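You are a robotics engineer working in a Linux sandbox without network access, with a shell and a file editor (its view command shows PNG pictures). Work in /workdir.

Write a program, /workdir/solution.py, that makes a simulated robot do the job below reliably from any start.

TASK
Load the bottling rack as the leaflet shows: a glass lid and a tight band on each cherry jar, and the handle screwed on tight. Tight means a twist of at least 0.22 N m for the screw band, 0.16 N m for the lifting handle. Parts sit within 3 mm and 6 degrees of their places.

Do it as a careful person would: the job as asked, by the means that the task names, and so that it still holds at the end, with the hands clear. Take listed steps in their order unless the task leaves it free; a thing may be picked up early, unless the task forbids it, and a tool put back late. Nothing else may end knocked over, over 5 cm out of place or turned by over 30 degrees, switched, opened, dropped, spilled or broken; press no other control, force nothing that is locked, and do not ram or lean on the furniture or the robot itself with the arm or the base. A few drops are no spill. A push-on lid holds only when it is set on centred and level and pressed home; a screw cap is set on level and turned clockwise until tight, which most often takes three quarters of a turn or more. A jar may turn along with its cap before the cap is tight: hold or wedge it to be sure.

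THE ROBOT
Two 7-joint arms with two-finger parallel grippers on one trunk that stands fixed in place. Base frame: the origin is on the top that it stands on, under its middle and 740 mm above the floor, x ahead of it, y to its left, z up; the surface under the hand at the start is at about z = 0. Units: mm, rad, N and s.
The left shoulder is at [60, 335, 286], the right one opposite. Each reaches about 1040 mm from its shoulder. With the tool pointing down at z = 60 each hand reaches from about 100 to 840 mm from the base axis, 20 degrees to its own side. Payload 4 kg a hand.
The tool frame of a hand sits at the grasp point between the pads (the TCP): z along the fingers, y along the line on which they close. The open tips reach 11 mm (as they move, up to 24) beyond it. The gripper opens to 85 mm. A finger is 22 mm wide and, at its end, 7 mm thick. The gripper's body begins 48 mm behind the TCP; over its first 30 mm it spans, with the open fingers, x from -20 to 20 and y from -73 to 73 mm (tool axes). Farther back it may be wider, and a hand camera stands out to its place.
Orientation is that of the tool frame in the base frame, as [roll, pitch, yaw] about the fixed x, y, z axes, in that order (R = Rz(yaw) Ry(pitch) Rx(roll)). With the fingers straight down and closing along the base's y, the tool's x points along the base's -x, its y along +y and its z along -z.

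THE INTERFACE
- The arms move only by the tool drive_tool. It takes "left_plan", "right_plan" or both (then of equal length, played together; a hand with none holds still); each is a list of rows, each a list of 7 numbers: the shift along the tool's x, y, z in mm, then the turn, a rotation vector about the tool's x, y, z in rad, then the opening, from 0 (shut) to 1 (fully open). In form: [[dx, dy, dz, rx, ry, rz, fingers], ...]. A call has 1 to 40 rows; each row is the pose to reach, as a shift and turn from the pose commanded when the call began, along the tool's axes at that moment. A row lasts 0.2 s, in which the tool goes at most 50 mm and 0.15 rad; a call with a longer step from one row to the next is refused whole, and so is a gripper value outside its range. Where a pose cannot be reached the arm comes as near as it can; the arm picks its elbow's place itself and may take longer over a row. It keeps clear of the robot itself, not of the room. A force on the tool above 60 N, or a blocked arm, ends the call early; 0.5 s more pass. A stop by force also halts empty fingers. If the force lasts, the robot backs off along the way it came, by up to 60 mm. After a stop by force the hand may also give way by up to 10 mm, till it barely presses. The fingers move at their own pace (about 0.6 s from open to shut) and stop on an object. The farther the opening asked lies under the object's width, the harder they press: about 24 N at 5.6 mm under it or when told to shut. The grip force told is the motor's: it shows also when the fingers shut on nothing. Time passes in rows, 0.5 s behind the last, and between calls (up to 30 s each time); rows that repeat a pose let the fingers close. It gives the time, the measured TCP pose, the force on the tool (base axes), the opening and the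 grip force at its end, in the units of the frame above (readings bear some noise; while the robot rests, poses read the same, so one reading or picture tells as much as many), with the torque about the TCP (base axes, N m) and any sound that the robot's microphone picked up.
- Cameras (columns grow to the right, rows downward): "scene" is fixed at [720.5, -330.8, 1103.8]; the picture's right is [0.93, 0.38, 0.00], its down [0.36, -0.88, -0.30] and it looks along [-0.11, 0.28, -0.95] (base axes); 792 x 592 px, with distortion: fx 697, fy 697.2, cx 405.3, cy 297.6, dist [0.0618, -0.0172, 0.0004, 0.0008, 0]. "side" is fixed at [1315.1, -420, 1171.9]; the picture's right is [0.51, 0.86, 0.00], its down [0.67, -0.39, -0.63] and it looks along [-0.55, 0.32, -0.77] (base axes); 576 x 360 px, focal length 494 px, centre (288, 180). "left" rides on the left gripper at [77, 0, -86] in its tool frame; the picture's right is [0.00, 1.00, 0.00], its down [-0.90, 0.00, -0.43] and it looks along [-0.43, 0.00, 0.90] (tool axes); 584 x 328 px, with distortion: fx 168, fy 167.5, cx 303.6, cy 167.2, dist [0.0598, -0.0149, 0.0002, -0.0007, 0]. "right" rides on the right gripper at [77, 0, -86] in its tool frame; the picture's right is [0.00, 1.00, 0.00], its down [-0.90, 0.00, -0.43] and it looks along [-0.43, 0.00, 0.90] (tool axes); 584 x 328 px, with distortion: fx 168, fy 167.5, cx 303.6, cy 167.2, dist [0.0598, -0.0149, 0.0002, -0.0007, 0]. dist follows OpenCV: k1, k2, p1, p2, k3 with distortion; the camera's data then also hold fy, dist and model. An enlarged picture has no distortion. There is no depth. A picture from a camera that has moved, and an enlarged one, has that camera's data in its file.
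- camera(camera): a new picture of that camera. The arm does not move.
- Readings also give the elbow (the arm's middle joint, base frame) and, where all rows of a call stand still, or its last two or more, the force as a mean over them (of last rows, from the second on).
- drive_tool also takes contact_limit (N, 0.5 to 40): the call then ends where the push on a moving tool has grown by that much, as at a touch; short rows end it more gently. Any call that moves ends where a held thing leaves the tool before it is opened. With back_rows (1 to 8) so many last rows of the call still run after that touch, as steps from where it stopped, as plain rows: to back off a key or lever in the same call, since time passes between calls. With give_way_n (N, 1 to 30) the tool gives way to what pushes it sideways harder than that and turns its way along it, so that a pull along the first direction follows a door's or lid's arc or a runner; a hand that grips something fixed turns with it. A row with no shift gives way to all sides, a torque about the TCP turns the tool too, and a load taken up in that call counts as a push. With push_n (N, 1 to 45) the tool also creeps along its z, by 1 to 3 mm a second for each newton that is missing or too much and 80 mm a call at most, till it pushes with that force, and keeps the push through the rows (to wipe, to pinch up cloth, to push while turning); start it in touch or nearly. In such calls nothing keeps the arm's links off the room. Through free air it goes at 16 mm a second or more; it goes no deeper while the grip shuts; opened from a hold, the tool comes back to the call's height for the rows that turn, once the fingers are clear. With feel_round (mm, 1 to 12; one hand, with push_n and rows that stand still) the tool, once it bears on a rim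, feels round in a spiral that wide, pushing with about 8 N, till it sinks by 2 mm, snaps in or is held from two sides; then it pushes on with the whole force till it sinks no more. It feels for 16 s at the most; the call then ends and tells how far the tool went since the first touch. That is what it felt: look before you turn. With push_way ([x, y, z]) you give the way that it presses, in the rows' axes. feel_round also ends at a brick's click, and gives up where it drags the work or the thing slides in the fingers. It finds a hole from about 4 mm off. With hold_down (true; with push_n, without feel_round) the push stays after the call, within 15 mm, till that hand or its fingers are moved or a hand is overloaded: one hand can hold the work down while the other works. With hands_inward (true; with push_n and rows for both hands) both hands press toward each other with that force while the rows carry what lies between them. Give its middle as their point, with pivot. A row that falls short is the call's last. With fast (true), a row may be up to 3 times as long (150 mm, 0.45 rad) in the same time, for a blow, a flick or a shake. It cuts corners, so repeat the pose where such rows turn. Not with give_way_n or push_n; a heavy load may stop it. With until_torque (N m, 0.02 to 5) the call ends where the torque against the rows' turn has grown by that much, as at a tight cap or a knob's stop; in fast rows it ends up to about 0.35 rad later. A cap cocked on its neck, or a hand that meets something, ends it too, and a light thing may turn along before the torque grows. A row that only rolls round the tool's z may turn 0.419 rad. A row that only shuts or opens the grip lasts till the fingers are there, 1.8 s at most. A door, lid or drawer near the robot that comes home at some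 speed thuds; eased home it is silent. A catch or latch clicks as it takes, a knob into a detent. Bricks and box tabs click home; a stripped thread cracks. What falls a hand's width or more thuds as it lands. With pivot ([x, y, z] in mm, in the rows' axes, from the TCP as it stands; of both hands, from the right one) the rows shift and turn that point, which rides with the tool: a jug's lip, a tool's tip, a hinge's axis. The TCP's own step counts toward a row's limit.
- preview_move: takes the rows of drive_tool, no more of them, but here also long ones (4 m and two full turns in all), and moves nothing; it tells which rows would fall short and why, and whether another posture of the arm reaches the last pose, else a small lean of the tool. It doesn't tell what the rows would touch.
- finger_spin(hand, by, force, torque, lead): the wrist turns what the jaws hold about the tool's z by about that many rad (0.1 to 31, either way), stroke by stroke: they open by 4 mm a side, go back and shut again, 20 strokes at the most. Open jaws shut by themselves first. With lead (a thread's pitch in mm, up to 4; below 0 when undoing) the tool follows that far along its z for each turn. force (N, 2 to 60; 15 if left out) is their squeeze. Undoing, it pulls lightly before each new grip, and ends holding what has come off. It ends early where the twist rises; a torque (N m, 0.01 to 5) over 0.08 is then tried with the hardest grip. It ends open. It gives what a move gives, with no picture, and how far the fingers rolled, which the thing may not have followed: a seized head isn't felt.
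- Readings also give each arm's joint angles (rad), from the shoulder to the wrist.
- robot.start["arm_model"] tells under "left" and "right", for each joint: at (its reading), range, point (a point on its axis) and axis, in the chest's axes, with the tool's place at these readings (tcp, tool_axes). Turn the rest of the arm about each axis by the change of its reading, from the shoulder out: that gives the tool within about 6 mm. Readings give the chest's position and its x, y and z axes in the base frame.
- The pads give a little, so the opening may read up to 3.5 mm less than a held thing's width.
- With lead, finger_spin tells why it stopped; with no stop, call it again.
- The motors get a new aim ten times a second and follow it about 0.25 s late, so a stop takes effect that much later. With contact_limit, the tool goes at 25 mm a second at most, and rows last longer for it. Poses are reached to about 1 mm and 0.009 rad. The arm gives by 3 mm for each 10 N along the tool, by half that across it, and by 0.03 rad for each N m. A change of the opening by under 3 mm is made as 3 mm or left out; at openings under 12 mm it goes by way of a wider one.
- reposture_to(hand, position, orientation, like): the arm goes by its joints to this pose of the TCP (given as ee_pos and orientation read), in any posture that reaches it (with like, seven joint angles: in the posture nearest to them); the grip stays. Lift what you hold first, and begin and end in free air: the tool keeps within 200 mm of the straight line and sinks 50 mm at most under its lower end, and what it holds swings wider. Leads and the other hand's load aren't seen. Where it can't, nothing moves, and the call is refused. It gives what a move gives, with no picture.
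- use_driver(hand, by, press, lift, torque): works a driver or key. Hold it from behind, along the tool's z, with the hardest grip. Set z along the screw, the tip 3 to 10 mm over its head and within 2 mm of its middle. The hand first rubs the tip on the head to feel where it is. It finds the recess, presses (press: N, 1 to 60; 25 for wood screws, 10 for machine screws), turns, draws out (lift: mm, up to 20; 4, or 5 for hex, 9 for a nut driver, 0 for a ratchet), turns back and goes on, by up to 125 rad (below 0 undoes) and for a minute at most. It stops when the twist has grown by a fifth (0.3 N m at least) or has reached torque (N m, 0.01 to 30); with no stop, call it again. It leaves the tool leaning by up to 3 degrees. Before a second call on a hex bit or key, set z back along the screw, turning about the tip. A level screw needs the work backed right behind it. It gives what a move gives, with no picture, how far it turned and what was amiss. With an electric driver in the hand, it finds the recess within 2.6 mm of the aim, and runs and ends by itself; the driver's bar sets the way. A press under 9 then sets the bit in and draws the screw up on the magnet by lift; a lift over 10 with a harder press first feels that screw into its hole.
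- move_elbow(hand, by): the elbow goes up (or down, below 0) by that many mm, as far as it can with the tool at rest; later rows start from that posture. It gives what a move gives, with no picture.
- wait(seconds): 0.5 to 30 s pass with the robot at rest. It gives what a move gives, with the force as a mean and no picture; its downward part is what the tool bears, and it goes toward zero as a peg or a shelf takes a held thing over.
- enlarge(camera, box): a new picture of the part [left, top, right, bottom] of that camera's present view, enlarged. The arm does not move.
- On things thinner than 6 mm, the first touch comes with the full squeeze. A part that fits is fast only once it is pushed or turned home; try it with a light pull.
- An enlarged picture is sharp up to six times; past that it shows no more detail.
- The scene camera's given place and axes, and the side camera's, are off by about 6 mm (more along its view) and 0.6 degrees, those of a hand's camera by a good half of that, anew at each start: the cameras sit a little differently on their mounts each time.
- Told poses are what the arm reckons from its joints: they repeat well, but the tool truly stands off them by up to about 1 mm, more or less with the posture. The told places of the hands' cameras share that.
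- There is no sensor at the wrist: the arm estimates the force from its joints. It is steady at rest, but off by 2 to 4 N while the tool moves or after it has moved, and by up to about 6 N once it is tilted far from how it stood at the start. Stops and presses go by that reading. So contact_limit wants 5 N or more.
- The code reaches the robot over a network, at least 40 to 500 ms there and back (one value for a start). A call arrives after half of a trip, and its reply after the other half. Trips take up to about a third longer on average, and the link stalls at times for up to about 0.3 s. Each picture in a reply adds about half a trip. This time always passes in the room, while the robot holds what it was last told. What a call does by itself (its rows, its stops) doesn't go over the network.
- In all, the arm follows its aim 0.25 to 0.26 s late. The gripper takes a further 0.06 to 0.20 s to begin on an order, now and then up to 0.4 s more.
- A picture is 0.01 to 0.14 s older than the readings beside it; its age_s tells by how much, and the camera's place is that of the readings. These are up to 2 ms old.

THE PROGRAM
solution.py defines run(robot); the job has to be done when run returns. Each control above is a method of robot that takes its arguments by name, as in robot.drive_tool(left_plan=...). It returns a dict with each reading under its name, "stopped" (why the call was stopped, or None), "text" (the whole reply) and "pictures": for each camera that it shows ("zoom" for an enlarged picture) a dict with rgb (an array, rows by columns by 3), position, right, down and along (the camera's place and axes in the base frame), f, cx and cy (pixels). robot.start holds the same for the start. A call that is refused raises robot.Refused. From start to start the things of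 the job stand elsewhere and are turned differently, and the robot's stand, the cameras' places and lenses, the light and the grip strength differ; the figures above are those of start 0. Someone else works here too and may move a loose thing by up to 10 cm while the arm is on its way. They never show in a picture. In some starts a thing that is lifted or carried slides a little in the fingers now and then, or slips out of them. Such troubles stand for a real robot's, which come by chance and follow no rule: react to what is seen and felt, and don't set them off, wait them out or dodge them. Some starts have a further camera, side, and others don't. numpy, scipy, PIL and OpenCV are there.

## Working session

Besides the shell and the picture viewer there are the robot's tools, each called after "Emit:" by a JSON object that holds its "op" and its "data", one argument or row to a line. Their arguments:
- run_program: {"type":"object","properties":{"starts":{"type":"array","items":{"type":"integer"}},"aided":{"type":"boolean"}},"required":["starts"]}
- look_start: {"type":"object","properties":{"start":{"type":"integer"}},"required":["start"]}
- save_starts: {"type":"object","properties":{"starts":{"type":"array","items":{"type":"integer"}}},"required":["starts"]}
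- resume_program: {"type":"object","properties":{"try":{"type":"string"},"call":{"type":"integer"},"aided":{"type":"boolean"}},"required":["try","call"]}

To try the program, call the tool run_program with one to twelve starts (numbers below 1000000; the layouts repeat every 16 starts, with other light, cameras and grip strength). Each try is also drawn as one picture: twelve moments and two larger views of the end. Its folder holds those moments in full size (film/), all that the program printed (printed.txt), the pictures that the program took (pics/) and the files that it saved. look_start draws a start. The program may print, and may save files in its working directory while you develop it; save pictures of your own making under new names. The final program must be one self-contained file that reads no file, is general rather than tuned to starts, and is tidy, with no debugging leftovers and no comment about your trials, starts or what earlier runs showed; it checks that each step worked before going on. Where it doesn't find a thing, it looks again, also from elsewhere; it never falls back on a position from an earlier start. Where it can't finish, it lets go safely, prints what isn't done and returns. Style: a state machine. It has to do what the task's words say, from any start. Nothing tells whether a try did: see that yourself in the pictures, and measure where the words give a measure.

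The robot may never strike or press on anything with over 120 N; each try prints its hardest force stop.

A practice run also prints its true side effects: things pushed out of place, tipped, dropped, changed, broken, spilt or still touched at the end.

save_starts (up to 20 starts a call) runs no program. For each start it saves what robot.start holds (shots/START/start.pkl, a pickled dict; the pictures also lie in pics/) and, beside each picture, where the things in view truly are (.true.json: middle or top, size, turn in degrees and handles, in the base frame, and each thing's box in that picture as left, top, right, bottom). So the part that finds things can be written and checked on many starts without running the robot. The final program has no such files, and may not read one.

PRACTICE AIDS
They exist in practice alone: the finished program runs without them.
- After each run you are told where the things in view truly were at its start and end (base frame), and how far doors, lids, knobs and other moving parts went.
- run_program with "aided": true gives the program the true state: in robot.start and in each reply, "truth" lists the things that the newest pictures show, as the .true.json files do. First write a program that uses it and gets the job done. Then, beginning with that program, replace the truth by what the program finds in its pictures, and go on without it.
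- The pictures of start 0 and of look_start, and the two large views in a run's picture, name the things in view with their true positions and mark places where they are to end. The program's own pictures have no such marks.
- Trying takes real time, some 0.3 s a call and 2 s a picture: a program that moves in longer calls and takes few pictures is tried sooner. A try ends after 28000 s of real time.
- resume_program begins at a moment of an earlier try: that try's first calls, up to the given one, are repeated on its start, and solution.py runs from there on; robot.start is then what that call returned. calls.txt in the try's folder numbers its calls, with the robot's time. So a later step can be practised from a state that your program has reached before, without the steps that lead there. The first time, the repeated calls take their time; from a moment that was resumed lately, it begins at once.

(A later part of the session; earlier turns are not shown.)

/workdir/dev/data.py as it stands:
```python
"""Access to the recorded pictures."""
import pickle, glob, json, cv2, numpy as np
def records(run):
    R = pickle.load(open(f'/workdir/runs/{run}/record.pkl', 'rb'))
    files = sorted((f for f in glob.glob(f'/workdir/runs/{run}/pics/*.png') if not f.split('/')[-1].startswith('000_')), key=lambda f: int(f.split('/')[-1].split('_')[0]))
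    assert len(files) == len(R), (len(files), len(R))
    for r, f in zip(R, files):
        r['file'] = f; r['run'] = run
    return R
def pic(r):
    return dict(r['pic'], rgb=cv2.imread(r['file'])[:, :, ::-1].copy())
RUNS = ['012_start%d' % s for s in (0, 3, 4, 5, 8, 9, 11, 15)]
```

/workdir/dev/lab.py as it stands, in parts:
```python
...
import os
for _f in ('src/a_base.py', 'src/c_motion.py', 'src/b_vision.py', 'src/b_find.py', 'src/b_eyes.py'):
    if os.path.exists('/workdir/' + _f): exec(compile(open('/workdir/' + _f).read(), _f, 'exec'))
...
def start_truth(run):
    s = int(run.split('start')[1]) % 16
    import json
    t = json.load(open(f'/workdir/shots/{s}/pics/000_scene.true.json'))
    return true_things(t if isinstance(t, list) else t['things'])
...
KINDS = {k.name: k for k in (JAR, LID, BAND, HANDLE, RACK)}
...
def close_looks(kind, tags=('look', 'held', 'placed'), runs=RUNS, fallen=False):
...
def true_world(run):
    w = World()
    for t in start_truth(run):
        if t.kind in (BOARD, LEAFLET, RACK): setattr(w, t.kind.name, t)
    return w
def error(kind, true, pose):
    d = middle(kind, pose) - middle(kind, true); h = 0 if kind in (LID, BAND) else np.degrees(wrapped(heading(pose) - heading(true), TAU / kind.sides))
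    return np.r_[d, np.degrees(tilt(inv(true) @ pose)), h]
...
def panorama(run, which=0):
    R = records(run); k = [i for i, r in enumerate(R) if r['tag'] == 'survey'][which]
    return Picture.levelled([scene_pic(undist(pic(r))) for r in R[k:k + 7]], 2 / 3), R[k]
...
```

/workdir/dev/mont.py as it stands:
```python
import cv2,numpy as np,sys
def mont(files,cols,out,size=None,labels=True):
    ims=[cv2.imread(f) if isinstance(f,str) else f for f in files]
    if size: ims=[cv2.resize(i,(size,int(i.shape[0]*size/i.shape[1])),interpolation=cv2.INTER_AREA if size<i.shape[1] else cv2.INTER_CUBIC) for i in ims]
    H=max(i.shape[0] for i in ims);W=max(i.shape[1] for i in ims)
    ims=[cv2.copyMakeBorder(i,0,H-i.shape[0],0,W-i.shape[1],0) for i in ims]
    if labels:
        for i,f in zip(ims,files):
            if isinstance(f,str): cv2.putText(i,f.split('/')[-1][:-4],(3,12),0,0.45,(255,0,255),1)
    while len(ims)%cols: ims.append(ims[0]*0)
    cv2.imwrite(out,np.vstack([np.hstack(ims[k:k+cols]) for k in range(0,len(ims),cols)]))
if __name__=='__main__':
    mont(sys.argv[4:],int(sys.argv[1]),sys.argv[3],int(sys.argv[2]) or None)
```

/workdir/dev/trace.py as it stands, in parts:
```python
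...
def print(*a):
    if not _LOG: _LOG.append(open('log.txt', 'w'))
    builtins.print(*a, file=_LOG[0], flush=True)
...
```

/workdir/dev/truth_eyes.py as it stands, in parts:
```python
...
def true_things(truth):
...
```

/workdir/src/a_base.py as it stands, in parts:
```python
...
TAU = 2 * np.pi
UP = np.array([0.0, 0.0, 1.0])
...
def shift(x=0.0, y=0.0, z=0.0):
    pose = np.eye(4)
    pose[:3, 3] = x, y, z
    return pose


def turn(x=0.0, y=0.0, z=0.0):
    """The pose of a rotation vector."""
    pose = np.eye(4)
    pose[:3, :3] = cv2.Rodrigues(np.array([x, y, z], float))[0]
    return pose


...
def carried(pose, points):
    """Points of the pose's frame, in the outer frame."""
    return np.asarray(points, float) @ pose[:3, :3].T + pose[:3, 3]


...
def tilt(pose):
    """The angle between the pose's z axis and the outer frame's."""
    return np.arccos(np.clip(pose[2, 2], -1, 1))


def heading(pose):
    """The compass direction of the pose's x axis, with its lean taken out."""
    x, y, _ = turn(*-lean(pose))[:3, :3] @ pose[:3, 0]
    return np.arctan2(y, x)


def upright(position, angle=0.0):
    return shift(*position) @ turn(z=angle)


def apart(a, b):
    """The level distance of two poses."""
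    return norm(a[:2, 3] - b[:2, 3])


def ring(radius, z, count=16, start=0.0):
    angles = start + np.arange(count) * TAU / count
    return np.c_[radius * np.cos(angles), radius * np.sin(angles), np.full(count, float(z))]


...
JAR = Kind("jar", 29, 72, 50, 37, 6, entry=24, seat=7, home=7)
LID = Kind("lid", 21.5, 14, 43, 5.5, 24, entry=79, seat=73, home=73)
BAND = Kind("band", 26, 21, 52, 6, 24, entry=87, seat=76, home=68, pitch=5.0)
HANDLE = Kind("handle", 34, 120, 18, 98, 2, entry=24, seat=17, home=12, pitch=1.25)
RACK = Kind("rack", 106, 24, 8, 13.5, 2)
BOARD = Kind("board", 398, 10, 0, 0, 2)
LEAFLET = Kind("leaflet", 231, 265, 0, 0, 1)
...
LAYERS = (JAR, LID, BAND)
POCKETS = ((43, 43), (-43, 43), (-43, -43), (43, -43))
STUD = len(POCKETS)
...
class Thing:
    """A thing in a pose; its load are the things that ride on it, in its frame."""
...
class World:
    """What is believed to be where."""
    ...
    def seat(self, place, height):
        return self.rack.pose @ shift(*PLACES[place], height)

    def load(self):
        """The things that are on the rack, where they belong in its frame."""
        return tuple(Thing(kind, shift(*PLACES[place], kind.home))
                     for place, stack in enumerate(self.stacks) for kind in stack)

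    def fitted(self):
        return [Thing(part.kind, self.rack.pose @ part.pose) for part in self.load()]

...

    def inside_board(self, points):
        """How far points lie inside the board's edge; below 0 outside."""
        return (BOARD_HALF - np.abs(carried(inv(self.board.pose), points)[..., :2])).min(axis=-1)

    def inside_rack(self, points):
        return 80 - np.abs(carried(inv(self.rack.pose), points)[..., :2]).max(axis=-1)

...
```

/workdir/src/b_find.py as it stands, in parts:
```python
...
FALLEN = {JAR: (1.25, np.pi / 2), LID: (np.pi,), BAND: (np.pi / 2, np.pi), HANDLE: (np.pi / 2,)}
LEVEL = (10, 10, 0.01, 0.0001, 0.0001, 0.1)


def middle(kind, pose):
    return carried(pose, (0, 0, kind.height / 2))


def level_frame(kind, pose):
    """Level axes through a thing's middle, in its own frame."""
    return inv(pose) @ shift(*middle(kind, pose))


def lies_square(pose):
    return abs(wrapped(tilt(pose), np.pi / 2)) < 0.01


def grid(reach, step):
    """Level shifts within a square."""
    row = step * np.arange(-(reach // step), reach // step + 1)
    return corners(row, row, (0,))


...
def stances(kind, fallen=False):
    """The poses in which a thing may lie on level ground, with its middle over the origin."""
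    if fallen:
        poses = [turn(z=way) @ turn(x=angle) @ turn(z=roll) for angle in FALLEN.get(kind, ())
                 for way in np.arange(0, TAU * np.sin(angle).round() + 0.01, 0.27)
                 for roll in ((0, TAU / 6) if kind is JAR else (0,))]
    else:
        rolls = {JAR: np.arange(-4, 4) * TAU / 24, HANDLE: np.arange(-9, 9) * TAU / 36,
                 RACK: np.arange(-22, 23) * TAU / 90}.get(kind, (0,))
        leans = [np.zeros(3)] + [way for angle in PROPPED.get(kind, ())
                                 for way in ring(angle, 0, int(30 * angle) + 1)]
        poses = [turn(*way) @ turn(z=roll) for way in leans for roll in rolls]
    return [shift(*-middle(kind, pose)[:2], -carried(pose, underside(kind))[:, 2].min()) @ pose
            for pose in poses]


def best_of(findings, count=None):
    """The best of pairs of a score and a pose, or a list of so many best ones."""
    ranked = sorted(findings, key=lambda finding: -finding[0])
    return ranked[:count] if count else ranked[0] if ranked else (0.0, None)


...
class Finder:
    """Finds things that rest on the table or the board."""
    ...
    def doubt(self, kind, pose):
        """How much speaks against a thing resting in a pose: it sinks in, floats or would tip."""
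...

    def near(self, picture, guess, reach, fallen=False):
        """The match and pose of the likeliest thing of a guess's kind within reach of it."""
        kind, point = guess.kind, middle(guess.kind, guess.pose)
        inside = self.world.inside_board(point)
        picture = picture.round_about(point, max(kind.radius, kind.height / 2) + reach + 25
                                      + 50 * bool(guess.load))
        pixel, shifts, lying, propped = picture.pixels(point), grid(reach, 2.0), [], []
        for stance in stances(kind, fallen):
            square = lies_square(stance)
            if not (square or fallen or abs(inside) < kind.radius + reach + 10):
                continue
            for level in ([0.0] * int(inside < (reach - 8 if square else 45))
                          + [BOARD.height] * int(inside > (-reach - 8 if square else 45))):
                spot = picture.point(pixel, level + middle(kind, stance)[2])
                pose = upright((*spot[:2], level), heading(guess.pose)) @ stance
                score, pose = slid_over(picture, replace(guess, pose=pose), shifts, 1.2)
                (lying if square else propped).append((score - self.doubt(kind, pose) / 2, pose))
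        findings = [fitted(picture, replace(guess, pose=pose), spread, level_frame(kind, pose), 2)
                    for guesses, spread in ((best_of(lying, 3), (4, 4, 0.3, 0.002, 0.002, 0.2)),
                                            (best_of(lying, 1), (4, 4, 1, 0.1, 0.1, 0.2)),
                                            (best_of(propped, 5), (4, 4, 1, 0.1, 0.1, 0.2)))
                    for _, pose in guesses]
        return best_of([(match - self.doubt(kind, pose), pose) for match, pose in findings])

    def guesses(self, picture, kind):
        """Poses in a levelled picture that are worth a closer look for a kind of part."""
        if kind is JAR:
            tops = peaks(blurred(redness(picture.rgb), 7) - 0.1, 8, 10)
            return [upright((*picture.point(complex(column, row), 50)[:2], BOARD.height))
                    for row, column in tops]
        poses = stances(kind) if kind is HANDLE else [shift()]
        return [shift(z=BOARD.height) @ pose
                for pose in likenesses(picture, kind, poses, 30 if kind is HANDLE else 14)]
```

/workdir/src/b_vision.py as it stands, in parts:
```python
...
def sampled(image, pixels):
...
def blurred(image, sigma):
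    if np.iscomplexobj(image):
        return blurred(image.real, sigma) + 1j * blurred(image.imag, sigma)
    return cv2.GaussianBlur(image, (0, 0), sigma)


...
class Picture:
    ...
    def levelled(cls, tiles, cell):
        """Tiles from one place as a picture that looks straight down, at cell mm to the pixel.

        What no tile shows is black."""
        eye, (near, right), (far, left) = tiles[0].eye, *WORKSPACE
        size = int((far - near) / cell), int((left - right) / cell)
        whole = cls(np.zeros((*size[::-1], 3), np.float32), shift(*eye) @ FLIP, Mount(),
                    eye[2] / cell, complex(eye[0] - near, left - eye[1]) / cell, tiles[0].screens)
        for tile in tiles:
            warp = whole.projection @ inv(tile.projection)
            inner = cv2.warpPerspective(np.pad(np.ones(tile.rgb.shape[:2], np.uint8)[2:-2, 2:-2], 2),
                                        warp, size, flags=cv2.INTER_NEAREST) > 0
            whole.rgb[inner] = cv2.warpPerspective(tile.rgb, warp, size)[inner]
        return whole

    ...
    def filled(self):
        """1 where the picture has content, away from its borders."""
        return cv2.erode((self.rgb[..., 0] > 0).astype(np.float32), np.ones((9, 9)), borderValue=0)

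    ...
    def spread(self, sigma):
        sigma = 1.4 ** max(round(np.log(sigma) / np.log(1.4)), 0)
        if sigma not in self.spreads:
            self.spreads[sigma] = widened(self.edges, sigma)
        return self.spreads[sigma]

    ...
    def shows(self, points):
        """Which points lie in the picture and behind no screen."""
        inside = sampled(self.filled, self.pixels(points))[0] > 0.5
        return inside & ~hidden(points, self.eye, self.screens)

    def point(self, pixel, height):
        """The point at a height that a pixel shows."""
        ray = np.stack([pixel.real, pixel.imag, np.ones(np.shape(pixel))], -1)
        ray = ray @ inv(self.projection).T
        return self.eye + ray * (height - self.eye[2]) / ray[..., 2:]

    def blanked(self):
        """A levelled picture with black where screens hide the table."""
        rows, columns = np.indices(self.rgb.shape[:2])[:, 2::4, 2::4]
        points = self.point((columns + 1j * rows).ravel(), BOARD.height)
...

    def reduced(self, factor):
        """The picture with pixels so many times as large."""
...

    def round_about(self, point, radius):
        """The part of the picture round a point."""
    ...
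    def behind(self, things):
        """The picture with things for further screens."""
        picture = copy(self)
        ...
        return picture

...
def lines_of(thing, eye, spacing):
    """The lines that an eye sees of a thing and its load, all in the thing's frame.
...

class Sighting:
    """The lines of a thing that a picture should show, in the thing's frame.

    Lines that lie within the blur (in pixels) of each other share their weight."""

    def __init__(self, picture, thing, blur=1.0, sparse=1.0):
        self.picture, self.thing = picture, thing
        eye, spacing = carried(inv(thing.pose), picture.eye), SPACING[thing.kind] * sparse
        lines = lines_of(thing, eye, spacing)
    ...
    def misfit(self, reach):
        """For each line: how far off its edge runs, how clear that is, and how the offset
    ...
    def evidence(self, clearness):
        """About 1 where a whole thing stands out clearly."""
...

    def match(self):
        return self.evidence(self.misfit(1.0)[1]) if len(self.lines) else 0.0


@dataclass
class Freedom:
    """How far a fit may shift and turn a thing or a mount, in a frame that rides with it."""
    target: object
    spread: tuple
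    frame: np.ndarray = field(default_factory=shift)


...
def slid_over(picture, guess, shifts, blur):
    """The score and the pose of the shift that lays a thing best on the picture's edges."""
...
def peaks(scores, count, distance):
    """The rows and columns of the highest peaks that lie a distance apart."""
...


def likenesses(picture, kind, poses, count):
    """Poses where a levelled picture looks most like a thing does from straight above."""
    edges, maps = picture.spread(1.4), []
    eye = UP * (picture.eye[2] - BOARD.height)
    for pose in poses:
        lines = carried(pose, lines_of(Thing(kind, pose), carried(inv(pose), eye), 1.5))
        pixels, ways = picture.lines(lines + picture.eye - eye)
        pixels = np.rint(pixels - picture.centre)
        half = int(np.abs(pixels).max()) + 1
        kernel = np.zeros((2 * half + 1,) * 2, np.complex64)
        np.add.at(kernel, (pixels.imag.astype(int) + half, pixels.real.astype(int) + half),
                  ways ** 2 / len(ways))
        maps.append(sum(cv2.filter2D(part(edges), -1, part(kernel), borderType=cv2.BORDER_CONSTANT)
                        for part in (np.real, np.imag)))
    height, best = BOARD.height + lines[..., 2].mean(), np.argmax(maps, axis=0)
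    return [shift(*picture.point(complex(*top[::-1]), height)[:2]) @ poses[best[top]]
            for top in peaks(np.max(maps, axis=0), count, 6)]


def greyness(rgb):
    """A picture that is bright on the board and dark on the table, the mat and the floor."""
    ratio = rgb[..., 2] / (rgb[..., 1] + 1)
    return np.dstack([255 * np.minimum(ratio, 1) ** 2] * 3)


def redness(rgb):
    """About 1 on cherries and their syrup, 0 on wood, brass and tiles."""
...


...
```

View /tmp/m.png

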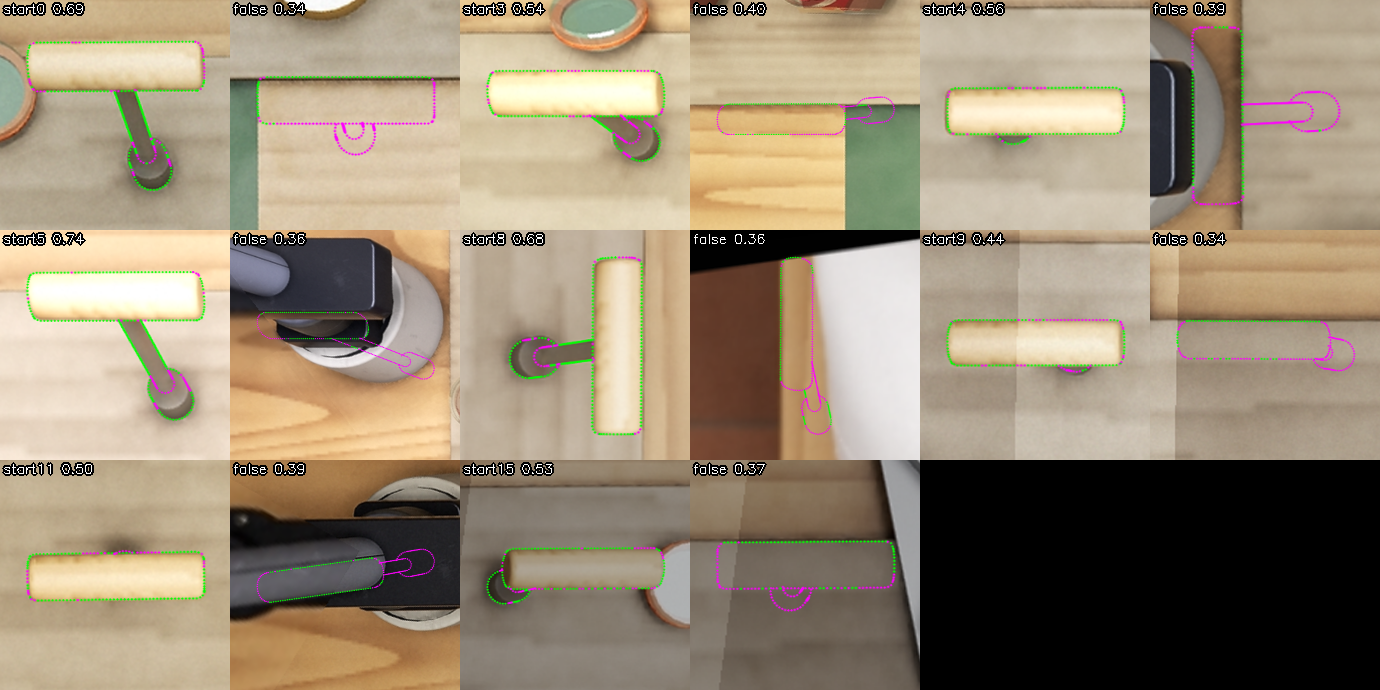

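```bash
cd /workdir && python3 - <<'E'
p='src/b_vision.py'; s=open(p).read()
a=s.index('        for tile in tiles:\n            warp'); b=s.index('        return whole')
s=s[:a]+'''        total = np.zeros(size[::-1], np.float32)
        for tile in tiles:
            warp = whole.projection @ inv(tile.projection)
            inward = cv2.distanceTransform(tile.filled.astype(np.uint8), cv2.DIST_L1, 3)
            weight = cv2.warpPerspective(np.minimum(inward, 60) * tile.focal ** 3, warp, size)
            whole.rgb += cv2.warpPerspective(tile.rgb, warp, size) * weight[..., None]
            total += weight
        whole.rgb /= np.maximum(total, 1)[..., None]
'''+s[b:]
s=s.replace('''    def match(self):
        return self.evidence(self.misfit(1.0)[1]) if len(self.lines) else 0.0
''','''    def match(self):
        return self.evidence(self.misfit(1.0)[1]) if len(self.lines) else 0.0

    def closure(self):
        """How clear the lines are on their weaker sides; about 0 for a chance likeness."""
        if len(self.lines) < 24:
            return 0.0
        clearness = self.misfit(1.0)[1]
        sides = sectors(self.picture.lines(self.ends)[0], 8)
        return np.mean(sorted(clearness[side].mean() for side in sides)[:3])
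''')
s=s.replace('''class Sighting:''','''def sectors(pixels, count):
    """The indices of the pixels, in so many groups by their bearing from their middle."""
    return np.array_split(np.argsort(np.angle((pixels - pixels.mean()) * np.exp(0.3j))), count)


class Sighting:''')
a=s.index('def likenesses'); b=s.index('def greyness')
s=s[:a]+'''def correlation(edges, offsets, ways):
    """For each pixel: how well the edges agree with lines at offsets from it."""
    half = int(np.abs(offsets).max()) + 1
    kernel, cells = np.zeros((2 * half + 1,) * 2, np.complex64), np.rint(offsets) + half * (1 + 1j)
    np.add.at(kernel, (cells.imag.astype(int), cells.real.astype(int)), ways ** 2 / len(ways))
    return sum(cv2.filter2D(part(edges), -1, part(kernel), borderType=cv2.BORDER_CONSTANT)
               for part in (np.real, np.imag))


def likenesses(picture, kind, poses, count, sides=1):
    """Poses where a levelled picture looks most like a thing does from straight above.

    The thing's lines count in so many groups, which should all agree with the picture."""
    edges, maps = picture.spread(1.4), []
    eye = UP * (picture.eye[2] - BOARD.height)
    for pose in poses:
        lines = carried(pose, lines_of(Thing(kind, pose), carried(inv(pose), eye), 1.5))
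        pixels, ways = picture.lines(lines + picture.eye - eye)
        maps.append(sum(
            np.sqrt(np.maximum(correlation(edges, pixels[side] - picture.centre, ways[side]), 0))
            for side in sectors(pixels, sides)))
    height, best = BOARD.height + lines[..., 2].mean(), np.argmax(maps, axis=0)
    return [shift(*picture.point(complex(*top[::-1]), height)[:2]) @ poses[best[top]]
            for top in peaks(np.max(maps, axis=0), count, 6)]


'''+s[b:]
open(p,'w').write(s)
p='src/b_find.py'; s=open(p).read()
s=s.replace("30 if kind is HANDLE else 14)","40 if kind is HANDLE else 14, 6)")
open(p,'w').write(s)
E
cat > /tmp/s6.py <<'E'
exec(open('/workdir/dev/lab.py').read())
W=pickle.load(open('/tmp/W.pkl','rb'))
for run in RUNS[int(sys.argv[1])::2]:
    start_truth(run); t0=time.time(); P,r=panorama(run); T=true_things(r['truth']); w=World(*[Thing(k,p) for k,p in zip((BOARD,LEAFLET,RACK),np.array(W[run])[[1,0,2]])]); f=Finder(w)
    P=P.behind([w.leaflet]); S=P.reduced(3).blanked()
    tr=[t for t in T if t.kind is RACK][0]; fix=shift(*(tr.pose[:3,3]-w.rack.pose[:3,3])); print(run[4:],'%.1fs'%(time.time()-t0))
    for kind in (JAR,LID,BAND,HANDLE):
        t0=time.time(); good={}; other=[]; bad=[]; G=f.guesses(S,kind)
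        for k,g in enumerate(G):
            if w.inside_board(g[:3,3])<-260 or w.inside_rack(g[:3,3])>-5: continue
            m,p=f.near(P,Thing(kind,g),10); cl=Sighting(P.round_about(p[:3,3],100),Thing(kind,p)).closure(); c=middle(kind,fix@p); t=min(T,key=lambda t:norm(middle(t.kind,t.pose)-c)+1e3*(t.kind in (BOARD,RACK))); d=norm(middle(t.kind,t.pose)-c)
            if t.kind is kind and d<14: good[t]=max(good.get(t,(0,0)),(round(m,2),round(cl,2),k))
            elif d<45: other.append((round(m,2),round(cl,2),t.kind.name))
            else: bad.append((round(m,2),round(cl,2)))
        print('   ',kind.name,*['%.2f/%.2f#%d'%g for g in sorted(good.values())[::3]],'|',*['%.2f/%.2f %s'%g for g in sorted(other,key=lambda o:-o[0]-o[1])[:1]],'| false %.2f/%.2f'%max(bad+[(0,0)],key=sum),'%.0fs'%(time.time()-t0))
E
export OMP_NUM_THREADS=1; python3 /tmp/s6.py 0 > /tmp/o0 & python3 /tmp/s6.py 1 > /tmp/o1; wait; cat /tmp/o0 /tmp/o1
```

```text
start0 1.2s
    jar 0.73/0.47#0 0.86/0.54#2 | | false 0.00/0.00 1s
    lid 0.45/0.47#3 0.65/0.52#1 | 0.40/0.37 jar | false 0.38/0.31 2s
    band 0.84/0.80#5 0.95/0.86#0 | 0.39/0.23 jar | false 0.00/0.00 1s
    handle 0.68/0.46#0 | 0.28/0.14 jar | false 0.30/0.07 8s
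start4 0.9s
    jar 0.74/0.48#3 0.83/0.53#0 | | false 0.00/0.00 1s
    lid 0.29/0.15#7 0.63/0.59#6 | 0.43/0.42 jar | false 0.00/0.00 2s
    band 0.95/0.84#2 0.96/0.89#3 | 0.45/0.27 jar | false 0.00/0.00 1s
    handle 0.48/0.37#1 | | false 0.36/0.11 8s
start8 1.0s
    jar 0.70/0.46#3 0.77/0.49#0 | | false 0.00/0.00 1s
    lid 0.38/0.24#0 0.65/0.54#4 | 0.43/0.36 jar | false 0.12/0.00 1s
    band 0.77/0.79#3 0.81/0.57#2 | 0.45/0.27 jar | false 0.00/0.00 1s
    handle 0.67/0.43#0 | 0.33/0.15 jar | false 0.36/0.16 8s
start11 1.0s
    jar 0.78/0.49#0 0.88/0.59#1 | | false 0.00/0.00 1s
    lid 0.32/0.20#0 0.51/0.46#7 | 0.43/0.40 jar | false 0.00/0.00 1s
    band 0.82/0.74#1 0.93/0.82#0 | 0.47/0.35 jar | false 0.00/0.00 1s
    handle 0.51/0.39#4 | 0.34/0.08 jar | false 0.36/0.15 9s
start3 1.3s
    jar 0.70/0.38#3 0.80/0.49#2 | | false 0.00/0.00 1s
    lid 0.30/0.22#1 0.58/0.47#10 | 0.42/0.35 jar | false 0.00/0.00 1s
    band 0.77/0.61#3 0.85/0.72#1 | 0.38/0.26 jar | false 0.00/0.00 1s
    handle 0.51/0.27#6 | 0.29/0.14 jar | false 0.39/0.13 8s
start5 1.1s
    jar 0.61/0.34#3 0.74/0.43#2 | | false 0.00/0.00 2s
    lid 0.37/0.28#1 0.68/0.68#0 | 0.38/0.28 jar | false 0.39/0.32 1s
    band 0.76/0.71#3 0.83/0.67#1 | 0.33/0.18 jar | false 0.00/0.00 1s
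    handle 0.75/0.52#0 | 0.20/0.06 jar | false 0.33/0.07 7s
start9 1.0s
    jar 0.59/0.36#3 0.82/0.52#1 | | false 0.00/0.00 1s
    lid 0.32/0.30#5 0.60/0.54#0 | 0.39/0.30 jar | false 0.34/0.27 1s
    band 0.79/0.66#1 0.87/0.70#2 | 0.40/0.34 jar | false 0.00/0.00 1s
    handle 0.45/0.31#0 | 0.34/0.10 jar | false 0.32/0.07 8s
start15 1.0s
    jar 0.67/0.42#2 0.74/0.51#0 | | false 0.00/0.00 1s
    lid 0.35/0.17#4 0.45/0.34#1 | 0.44/0.37 jar | false 0.00/0.00 1s
    band 0.70/0.67#12 0.89/0.73#0 | 0.43/0.31 jar | false 0.00/0.00 1s
    handle 0.54/0.45#19 | 0.22/0.07 jar | false 0.26/0.20 8s
```

```bash
cd /workdir && for r in runs/01[012]_start*; do echo "== $r"; grep -B3 -E '^    \* t' $r/log.txt | cut -c1-170 | grep -E '\* t|choose' | head -6; grep -E 'in hand shift|not in the fingers|not where' $r/log.txt | cut -c1-120 | head -5; done
```

```text
== runs/010_start0
== runs/010_start11
== runs/010_start15
== runs/010_start3
== runs/010_start8
== runs/010_start9
== runs/011_start15
== runs/012_start0
== runs/012_start11
[18 +0 cpu 0.3] choose left jar at [499. 130.   7.] tilt 16 -> None [490.  81.  10.] pitch 0 cost 5.1
[37 +0 cpu 0.3] choose left jar at [499. 130.   7.] tilt 16 -> None [490.  81.  10.] pitch 0 cost 3.8
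    * t 42 bottling rack leaflet now at [820.0, 266.0, 133.0] tilt 0 tools [array([498., 168., 140.]), array([ 329., -512.,  360.])]
    * t 390 cherry jar now at [435.0, 72.0, 35.0] tilt 90 tools [array([447., 152., 113.]), array([ 329., -512.,  360.])]
== runs/012_start15
[453 +0 cpu 13.6] choose right band at [ 668. -119.   10.] tilt 0 -> None [640. -99.  10.] pitch 0 cost 5.0
    * t 510 butter mould leaflet now at [810.0, 79.0, -202.0] tilt 0 tools [array([329., 513., 359.]), array([ 667., -120.,   60.])]
   in hand shift [ 0.5 -0.2  2. ] tilt 12.0 0.0
== runs/012_start3
[45 +0 cpu 0.1] choose left jar at [240. -84.  10.] tilt 0 -> 1 [462.   3.  17.] pitch 0 cost 0.1
    * t 60 bottling rack leaflet now at [829.0, 258.0, 133.0] tilt 0 tools [array([461.,   3., 102.]), array([ 330., -512.,  360.])]
   in hand shift [-0.   0.   4.7] tilt 0.0 0.0
== runs/012_start4
   in hand shift [-1.8 -1.   0.1] tilt 0.0 0.0
== runs/012_start5
[201 +0 cpu 0.1] choose right lid at [665.  -5.  10.] tilt 0 -> 3 [360. -94.  83.] pitch 0 cost 1.4
    * t 209 bottling rack leaflet now at [846.0, 257.0, 133.0] tilt 0 tools [array([329., 513., 359.]), array([665.,  -5.,  91.])]
== runs/012_start8
[75 +0 cpu 1.0] choose left jar at [425. 502.  10.] tilt 0 -> 0 [350. 176.  17.] pitch 0 cost 1.0
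[118 +0 cpu 0.1] choose left jar at [425. 502.  10.] tilt 0 -> 3 [262. 176.  17.] pitch 0 cost 3.9
    * t 123 crock churn leaflet now at [429.0, 600.0, -202.0] tilt 0 tools [array([424., 503., 149.]), array([ 329., -512.,  359.])]
== runs/012_start9
[45 +0 cpu 0.1] choose left jar at [240. -84.  10.] tilt 0 -> 0 [474.   0.  17.] pitch 0 cost 0.0
    * t 59 bottling rack leaflet now at [835.0, 255.0, 133.0] tilt 0 tools [array([474.,  -1., 100.]), array([ 329., -512.,  359.])]
[180 +0 cpu 0.1] choose right jar at [130.  36.  10.] tilt 0 -> 1 [386.   0.  17.] pitch 0 cost 0.9
    * t 188 cherry jar now at [116.0, -31.0, 46.0] tilt 0 tools [array([330., 513., 359.]), array([130.,  36., 110.])]
[258 +0 cpu 0.1] choose left lid at [ 580. -119.   10.] tilt 0 -> 1 [386.   0.  83.] pitch 0 cost 1.0
    * t 264 butter mould leaflet now at [810.0, 79.0, -202.0] tilt 0 tools [array([ 580., -118.,   54.]), array([ 329., -512.,  360.])]
grasp: the jar is not in the fingers
```

```bash
cd /workdir && grep -n -A9 '^\[180' runs/012_start9/log.txt | cut -c1-200; grep -n -E ' 18[0-9]\.| 19[0-2]\.' runs/012_start9/calls.txt | cut -c1-220 | head -20; grep -n -A3 -E '^\[(45|59|6[0-9]) ' runs/012_start9/log.txt | cut -c1-150 | head -12
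```

```text
74:[180 +0 cpu 0.1] choose right jar at [130.  36.  10.] tilt 0 -> 1 [386.   0.  17.] pitch 0 cost 0.9
75:[180 +6 cpu 0.1] approach z 147.1 w 62.3 F [ 0. -0. -1.] Tz 0.29 q [ 0.8  0.5 -0.8  2.   0.5  0.9 -0.8]
76-    * t 188 cherry jar now at [116.0, -31.0, 46.0] tilt 0 tools [array([330., 513., 359.]), array([130.,  36., 110.])]
77-[186 +7 cpu 0.0] grasp z 68.6 w 0.0 F [-1. -0.  0.] Tz 0.26 q [ 0.9  0.6 -0.6  2.1  0.6  0.6 -1. ]
78-grasp: the jar is not in the fingers
79-[194 +4 cpu 0.0] recover 
80-[197 +6 cpu 0.2] survey 
81-[203 +0 cpu 0.1] choose left jar at [116. -31.  10.] tilt 0 -> 1 [386.   0.  17.] pitch 0 cost 3.8
82-[203 +10 cpu 0.1] approach z 148.4 w 62.3 F [0. 0. 2.] Tz 0.04 q [ 0.8  0.5 -0.9  2.   0.5  0.9 -1.9]
83-[213 +7 cpu 0.0] grasp z 68.6 w 49.9 F [0. 0. 0.] Tz 0.11 q [ 0.9  0.6 -0.7  2.1  0.7  0.7 -2.1]
84-[220 +6 cpu 0.0] carry z 99.4 w 49.9 F [ 0.  0. -2.] Tz 0.13 q [ 0.3  0.8 -0.8  1.7  0.6  0.9 -1.3]
132:132 180.0 s drive_tool
133:133 180.5 s enlarge
134:134 181.1 s preview_move
135:135 186.5 s drive_tool
136:136 186.9 s enlarge
137:137 188.5 s drive_tool
138:138 191.7 s drive_tool
4:[45 +0 cpu 0.1] choose left jar at [240. -84.  10.] tilt 0 -> 0 [474.   0.  17.] pitch 0 cost 0.0
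5:[45 +4 cpu 0.0] approach z 148.3 w 62.3 F [-0. -0. -1.] Tz 0.15 q [ 1.2  0.5  0.1  1.7 -0.1  0.9 -2.2]
6-[49 +7 cpu 0.0] grasp z 68.4 w 49.9 F [-1.  0.  0.] Tz 0.05 q [ 1.2  0.6  0.1  1.8 -0.1  0.7 -2.1]
7-    * t 59 bottling rack leaflet now at [835.0, 255.0, 133.0] tilt 0 tools [array([474.,  -1., 100.]), array([ 329., -512.,  359.])]
8-[56 +4 cpu 0.0] carry z 100.2 w 49.9 F [ 0. -1. -1.] Tz 0.07 q [ 0.7  0.7  0.1  1.5 -0.1  0.9 -1.7]
9:[59 +5 cpu 0.0] set_down z 75.7 w 49.9 F [ 1.  1. -2.] Tz 0.10 q [ 0.7  0.8  0.1  1.5 -0.1  0.9 -1.7]
10-   placed jar [-1. -1.  0.] tilt 0 yaw 0
11:[65 +3 cpu 0.0] let_go z 155.5 w 62.3 F [ 0.  1. -0.] Tz 0.03 q [ 0.7  0.6  0.1  1.4 -0.1  1.1 -1.7]
12:[68 +0 cpu 0.1] choose left jar at [130. -84.  10.] tilt 0 -> 3 [474. -88.  17.] pitch 0 cost 0.0
13:[68 +4 cpu 0.1] approach z 148.3 w 62.3 F [0. 2. 1.] Tz 0.02 q [ 1.4  0.4  0.1  1.8 -0.   0.9 -2.4]
14-[73 +7 cpu 0.0] grasp z 68.1 w 49.9 F [ 0.  0. -0.] Tz 0.11 q [ 1.4  0.6  0.1  1.9 -0.1  0.6 -2.4]
15-[80 +4 cpu 0.0] carry z 101.2 w 49.9 F [ 0.  1. -2.] Tz 0.09 q [ 0.8  0.8  0.   1.2 -0.   1.1 -1.8]
```

```bash
cd /workdir && python3 - <<'E'
p='src/b_find.py'; s=open(p).read()
s=s.replace("RACK: np.arange(-22, 23) * TAU / 90}","RACK: np.arange(-4, 5) * 0.06}")
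a=s.index('    def near(self')
s=s[:a]+'''    def levels(self, point, reach, square):
        """The heights of the ground on which a thing near a point may rest."""
        inside = self.world.inside_board(point)
        if not square:
            return [0.0] if inside < 45 else [BOARD.height]
        return [0.0] * int(inside < reach - 8) + [BOARD.height] * int(inside > -reach - 8)

    def near(self, picture, guess, reach, fallen=False):
        """The score and pose of the likeliest thing of a guess's kind within reach of it."""
        kind, point = guess.kind, middle(guess.kind, guess.pose)
        picture = picture.round_about(point, extent(guess) + reach)
        at_edge = abs(self.world.inside_board(point)) < kind.radius + reach + 10
        pixel, shifts, lying, propped = picture.pixels(point), grid(reach, 2.0), [], []
        for stance in stances(kind, fallen):
            square = lies_square(stance)
            for level in self.levels(point, reach, square) if square or fallen or at_edge else ():
                spot = picture.point(pixel, level + middle(kind, stance)[2])
                pose = upright((*spot[:2], level), heading(guess.pose)) @ stance
                score, pose = slid_over(picture, replace(guess, pose=pose), shifts, 1.2)
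                (lying if square else propped).append((score - self.doubt(kind, pose) / 2, pose))
        findings = [fitted(picture, replace(guess, pose=pose), spread, level_frame(kind, pose), 2)
                    for guesses, spread in ((best_of(lying, 3), LEVEL), (best_of(lying, 1), LOOSE),
                                            (best_of(propped, 5), LOOSE))
                    for _, pose in guesses]
        match, pose = best_of([(match - self.doubt(kind, pose), pose) for match, pose in findings])
        return match + Sighting(picture, replace(guess, pose=pose)).closure(), pose

    def rack(self, picture):
        """The score and pose of the rack in a levelled picture; it keeps its front."""
        known, findings = self.world.rack, []
        turns = [turn(z=angle) for angle in np.arange(0, np.pi, 0.12)]
        guesses = [shift(z=BOARD.height) @ pose @ turn(z=quarter) for quarter in (0, np.pi / 2)
                   for pose in likenesses(picture.reduced(6).blanked(), RACK, turns, 2)]
        for pose in guesses + [known.pose] * bool(known) if known else guesses:
            if known and np.cos(heading(pose) - heading(known.pose)) < 0:
                pose = pose @ turn(z=np.pi)
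            findings.append(self.near(picture, Thing(RACK, pose, self.world.load()), 12))
        return best_of(findings)

    def seated(self, picture, kind, place):
        """The score and pose of a part that may sit at a place of the rack."""
        world = self.world
        home = Thing(kind, world.seat(place, kind.home))
        picture = picture.round_about(middle(kind, home.pose), extent(home)).behind(
            thing for thing in world.fitted() if apart(thing.pose, home.pose) > 1)
        rolls = {JAR: (0, TAU / 6), HANDLE: np.arange(-9, 9) * TAU / 36}.get(kind, (0,))
        _, pose = best_of([slid_over(picture, Thing(kind, home.pose @ turn(z=roll)), grid(3, 1), 0.8)
                           for roll in rolls])
        match, pose = fitted(picture, Thing(kind, pose), (2, 2, 1, 0.02, 0.02, 0.05), shift(), 1.5)
        return match + Sighting(picture, Thing(kind, pose)).closure(), pose

    def stack(self, picture, place):
        """What a picture shows at a place of the rack; in doubt, what is believed to be there."""
        world, believed = self.world, self.world.stacks[place]
        mouth = carried(world.seat(place, LID.home + 6), np.r_[ring(5, 0), ring(11, 0)])
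        if picture.shows(mouth).mean() < 0.8:
            return believed

        def present(kind):
            score = self.seated(picture, kind, place)[0]
            return score > SURE[kind] + (-0.1 if kind in believed else 0.2)

        if place == STUD:
            return [HANDLE] * present(HANDLE)
        if present(BAND):
            return [JAR, LID, BAND]
        inside = carried(world.seat(place, JAR.home + 60), np.r_[ring(3, 0), ring(7, 0)])
        if redness(sampled(picture.rgb, picture.pixels(inside))).mean() > 0.3:
            return [JAR]
        return [JAR, LID] * present(LID)

    def guesses(self, picture, kind):
        """Poses in a reduced levelled picture that are worth a closer look for a kind of part."""
        if kind is JAR:
            tops = peaks(blurred(redness(picture.rgb), 7) - 0.1, 8, 10)
            poses = [shift(*picture.point(complex(column, row), 50)[:2]) for row, column in tops]
        elif kind is HANDLE:
            poses = likenesses(picture, kind, stances(kind), 40, sides=6)
        else:
            poses = likenesses(picture, kind, [shift()], 16, sides=6)
        return [Thing(kind, shift(z=BOARD.height) @ pose) for pose in poses
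                if self.world.inside_board(pose[:3, 3]) > -300
                and self.world.inside_rack(pose[:3, 3]) < -5]

    def add_parts(self, picture):
        """Add the parts that a levelled picture shows to the loose things, as far as they lack."""
        world, small = self.world, picture.reduced(3)
        for kind in (JAR, BAND, LID, HANDLE):
            if not world.missing(kind):
                continue
            view = picture.behind(world.fitted() + world.loose)
            guesses = self.guesses(replace(small, screens=view.screens).blanked(), kind)
            for score, pose in best_of([self.near(view, guess, 10) for guess in guesses], 40):
                if score > SURE[kind] and world.missing(kind) and all(
                        norm(middle(kind, pose) - middle(other.kind, other.pose)) > 25
                        for other in world.loose):
                    world.loose.append(Thing(kind, pose))
'''
s=s.replace("for pose in guesses + [known.pose] * bool(known) if known else guesses:","for pose in guesses + ([known.pose] if known else []):")
s=s.replace('''LEVEL = (10, 10, 0.01, 0.0001, 0.0001, 0.1)
''','''LEVEL = (6, 6, 0.01, 0.0001, 0.0001, 0.2)   # the freedom of a thing that lies flat
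LOOSE = (4, 4, 0.5, 0.1, 0.1, 0.2)          # and of one that may lean
SURE = {JAR: 0.6, LID: 0.35, BAND: 0.9, HANDLE: 0.62, RACK: 1.0, BOARD: 0.5, LEAFLET: 0.45}
''')
s=s.replace('''def level_frame''','''def extent(thing):
    """The radius of the view that a thing needs."""
    return max(thing.kind.radius, thing.kind.height / 2) + (75 if thing.load else 25)


def level_frame''')
open(p,'w').write(s)
p='src/a_base.py'; s=open(p).read()
s=s.replace('''    def inside_board''','''    def missing(self, kind):
        """How many parts of a kind are neither on the rack nor known to lie about."""
        known = [thing.kind for thing in self.loose + list(self.load())].count(kind)
        return max((1 if kind is HANDLE else len(POCKETS)) - known, 0)

    def inside_board''')
open(p,'w').write(s)
E
cat > /tmp/s8.py <<'E'
exec(open('/workdir/dev/lab.py').read())
rng=np.random.default_rng(0)
for name in sys.argv[1:]:
    kind=KINDS[name]; E=[]; N=[]; t0=time.time()
    for r,p,t in close_looks(kind,('look',)):
        w=true_world(r['run']); T=true_things(r['truth']); w.rack=[x for x in T if x.kind is RACK][0]; f=Finder(w)
        p=p.behind([x for x in T if x.kind in (JAR,LID,BAND,HANDLE) and apart(x.pose,t.pose)>5])
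        m,pose=f.near(p,Thing(kind,shift(*rng.uniform(-8,8,2))@t.pose),14); E.append(np.r_[m,error(kind,t.pose,pose)])
        for a in rng.uniform(0,TAU,2):
            g=shift(55*np.cos(a),55*np.sin(a))@t.pose
            if p.shows(middle(kind,g)[None])[0]: N.append(f.near(p,Thing(kind,g),14)[0])
    E=np.array(E); print(name,len(E),'score',np.sort(E[:,0])[:4],np.median(E[:,0]),'max err',np.abs(E[:,1:]).max(0),'neg',len(N),np.sort(N)[-4:])
for name in sys.argv[1:]:
    kind=KINDS[name]; E=[]
    for r,p,t in close_looks(kind,('placed',)):
        w=true_world(r['run']); T=true_things(r['truth']); w.rack=[x for x in T if x.kind is RACK][0]; f=Finder(w); w.stacks=[[KINDS[k] for k in st] for st in r['stacks']]
        pl=r['place']; m,pose=f.seated(p,kind,pl); d=inv(w.seat(pl,kind.home))@pose
        ins=carried(w.seat(pl,JAR.home+60),np.r_[ring(3,0),ring(7,0)])
        E.append(np.r_[m,d[:3,3],np.degrees(tilt(d)),[f.seated(p,k,pl)[0] for k in LAYERS],redness(sampled(p.rgb,p.pixels(ins))).mean()])
    E=np.array(E); print(name,'placed',len(E),'\n  min',E.min(0),'\n  med',np.median(E,0),'\n  max',E.max(0))
E
export OMP_NUM_THREADS=1; python3 /tmp/s8.py lid band handle > /tmp/o0 & python3 /tmp/s8.py jar > /tmp/o1; wait; cat /tmp/o0 /tmp/o1
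```

```text
lid 38 score [0.49 0.51 0.64 0.66] 1.0460520755965668 max err [ 2.03  1.24  0.92 10.03  0.  ] neg 50 [0.1  0.15 0.16 0.25]
band 72 score [1.19 1.2  1.27 1.3 ] 1.647039365955988 max err [ 1.57  1.11  2.06 14.72  0.  ] neg 120 [0.13 0.13 0.13 0.29]
handle 7 score [1.11 1.12 1.13 1.17] 1.1745856388491127 max err [0.53 0.57 0.11 0.41 1.8 ] neg 14 [0.26 0.3  0.31 0.32]
lid placed 28 
  min [ 0.72 -1.35 -1.86 -0.92  0.07  0.54  0.72  0.25  0.  ] 
  med [ 1.01  0.57 -0.   -0.2   0.32  0.73  1.01  0.34  0.  ] 
  max [1.41 2.19 1.44 0.56 1.68 0.83 1.41 0.5  0.  ]
band placed 28 
  min [ 1.3  -1.74 -1.01 -0.93  0.09  0.44  0.24  1.3   0.  ] 
  med [ 1.45 -0.46 -0.17 -0.57  0.48  0.58  0.33  1.45  0.  ] 
  max [1.58 0.68 0.45 0.06 0.89 0.64 0.42 1.58 0.  ]
handle placed 7 
  min [ 1.2  -0.99 -1.94 -0.61  0.02  0.09  0.07  0.09  0.  ] 
  med [ 1.32 -0.23  0.09  0.41  0.37  0.1   0.09  0.12  0.  ] 
  max [1.44 1.47 0.79 0.69 0.97 0.14 0.11 0.13 0.  ]
jar 54 score [0.76 0.78 0.8  0.91] 1.126518504650444 max err [1.58 1.55 2.12 4.46 2.85] neg 108 [0.2  0.2  0.21 0.25]
jar placed 28 
  min [ 1.06 -1.52 -1.66 -1.01  0.03  1.06  0.38  0.24  0.78] 
  med [ 1.17  0.11 -0.32  0.15  0.39  1.17  0.56  0.33  0.93] 
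  max [1.36 1.57 0.65 0.99 1.34 1.36 0.77 0.45 0.98]
```

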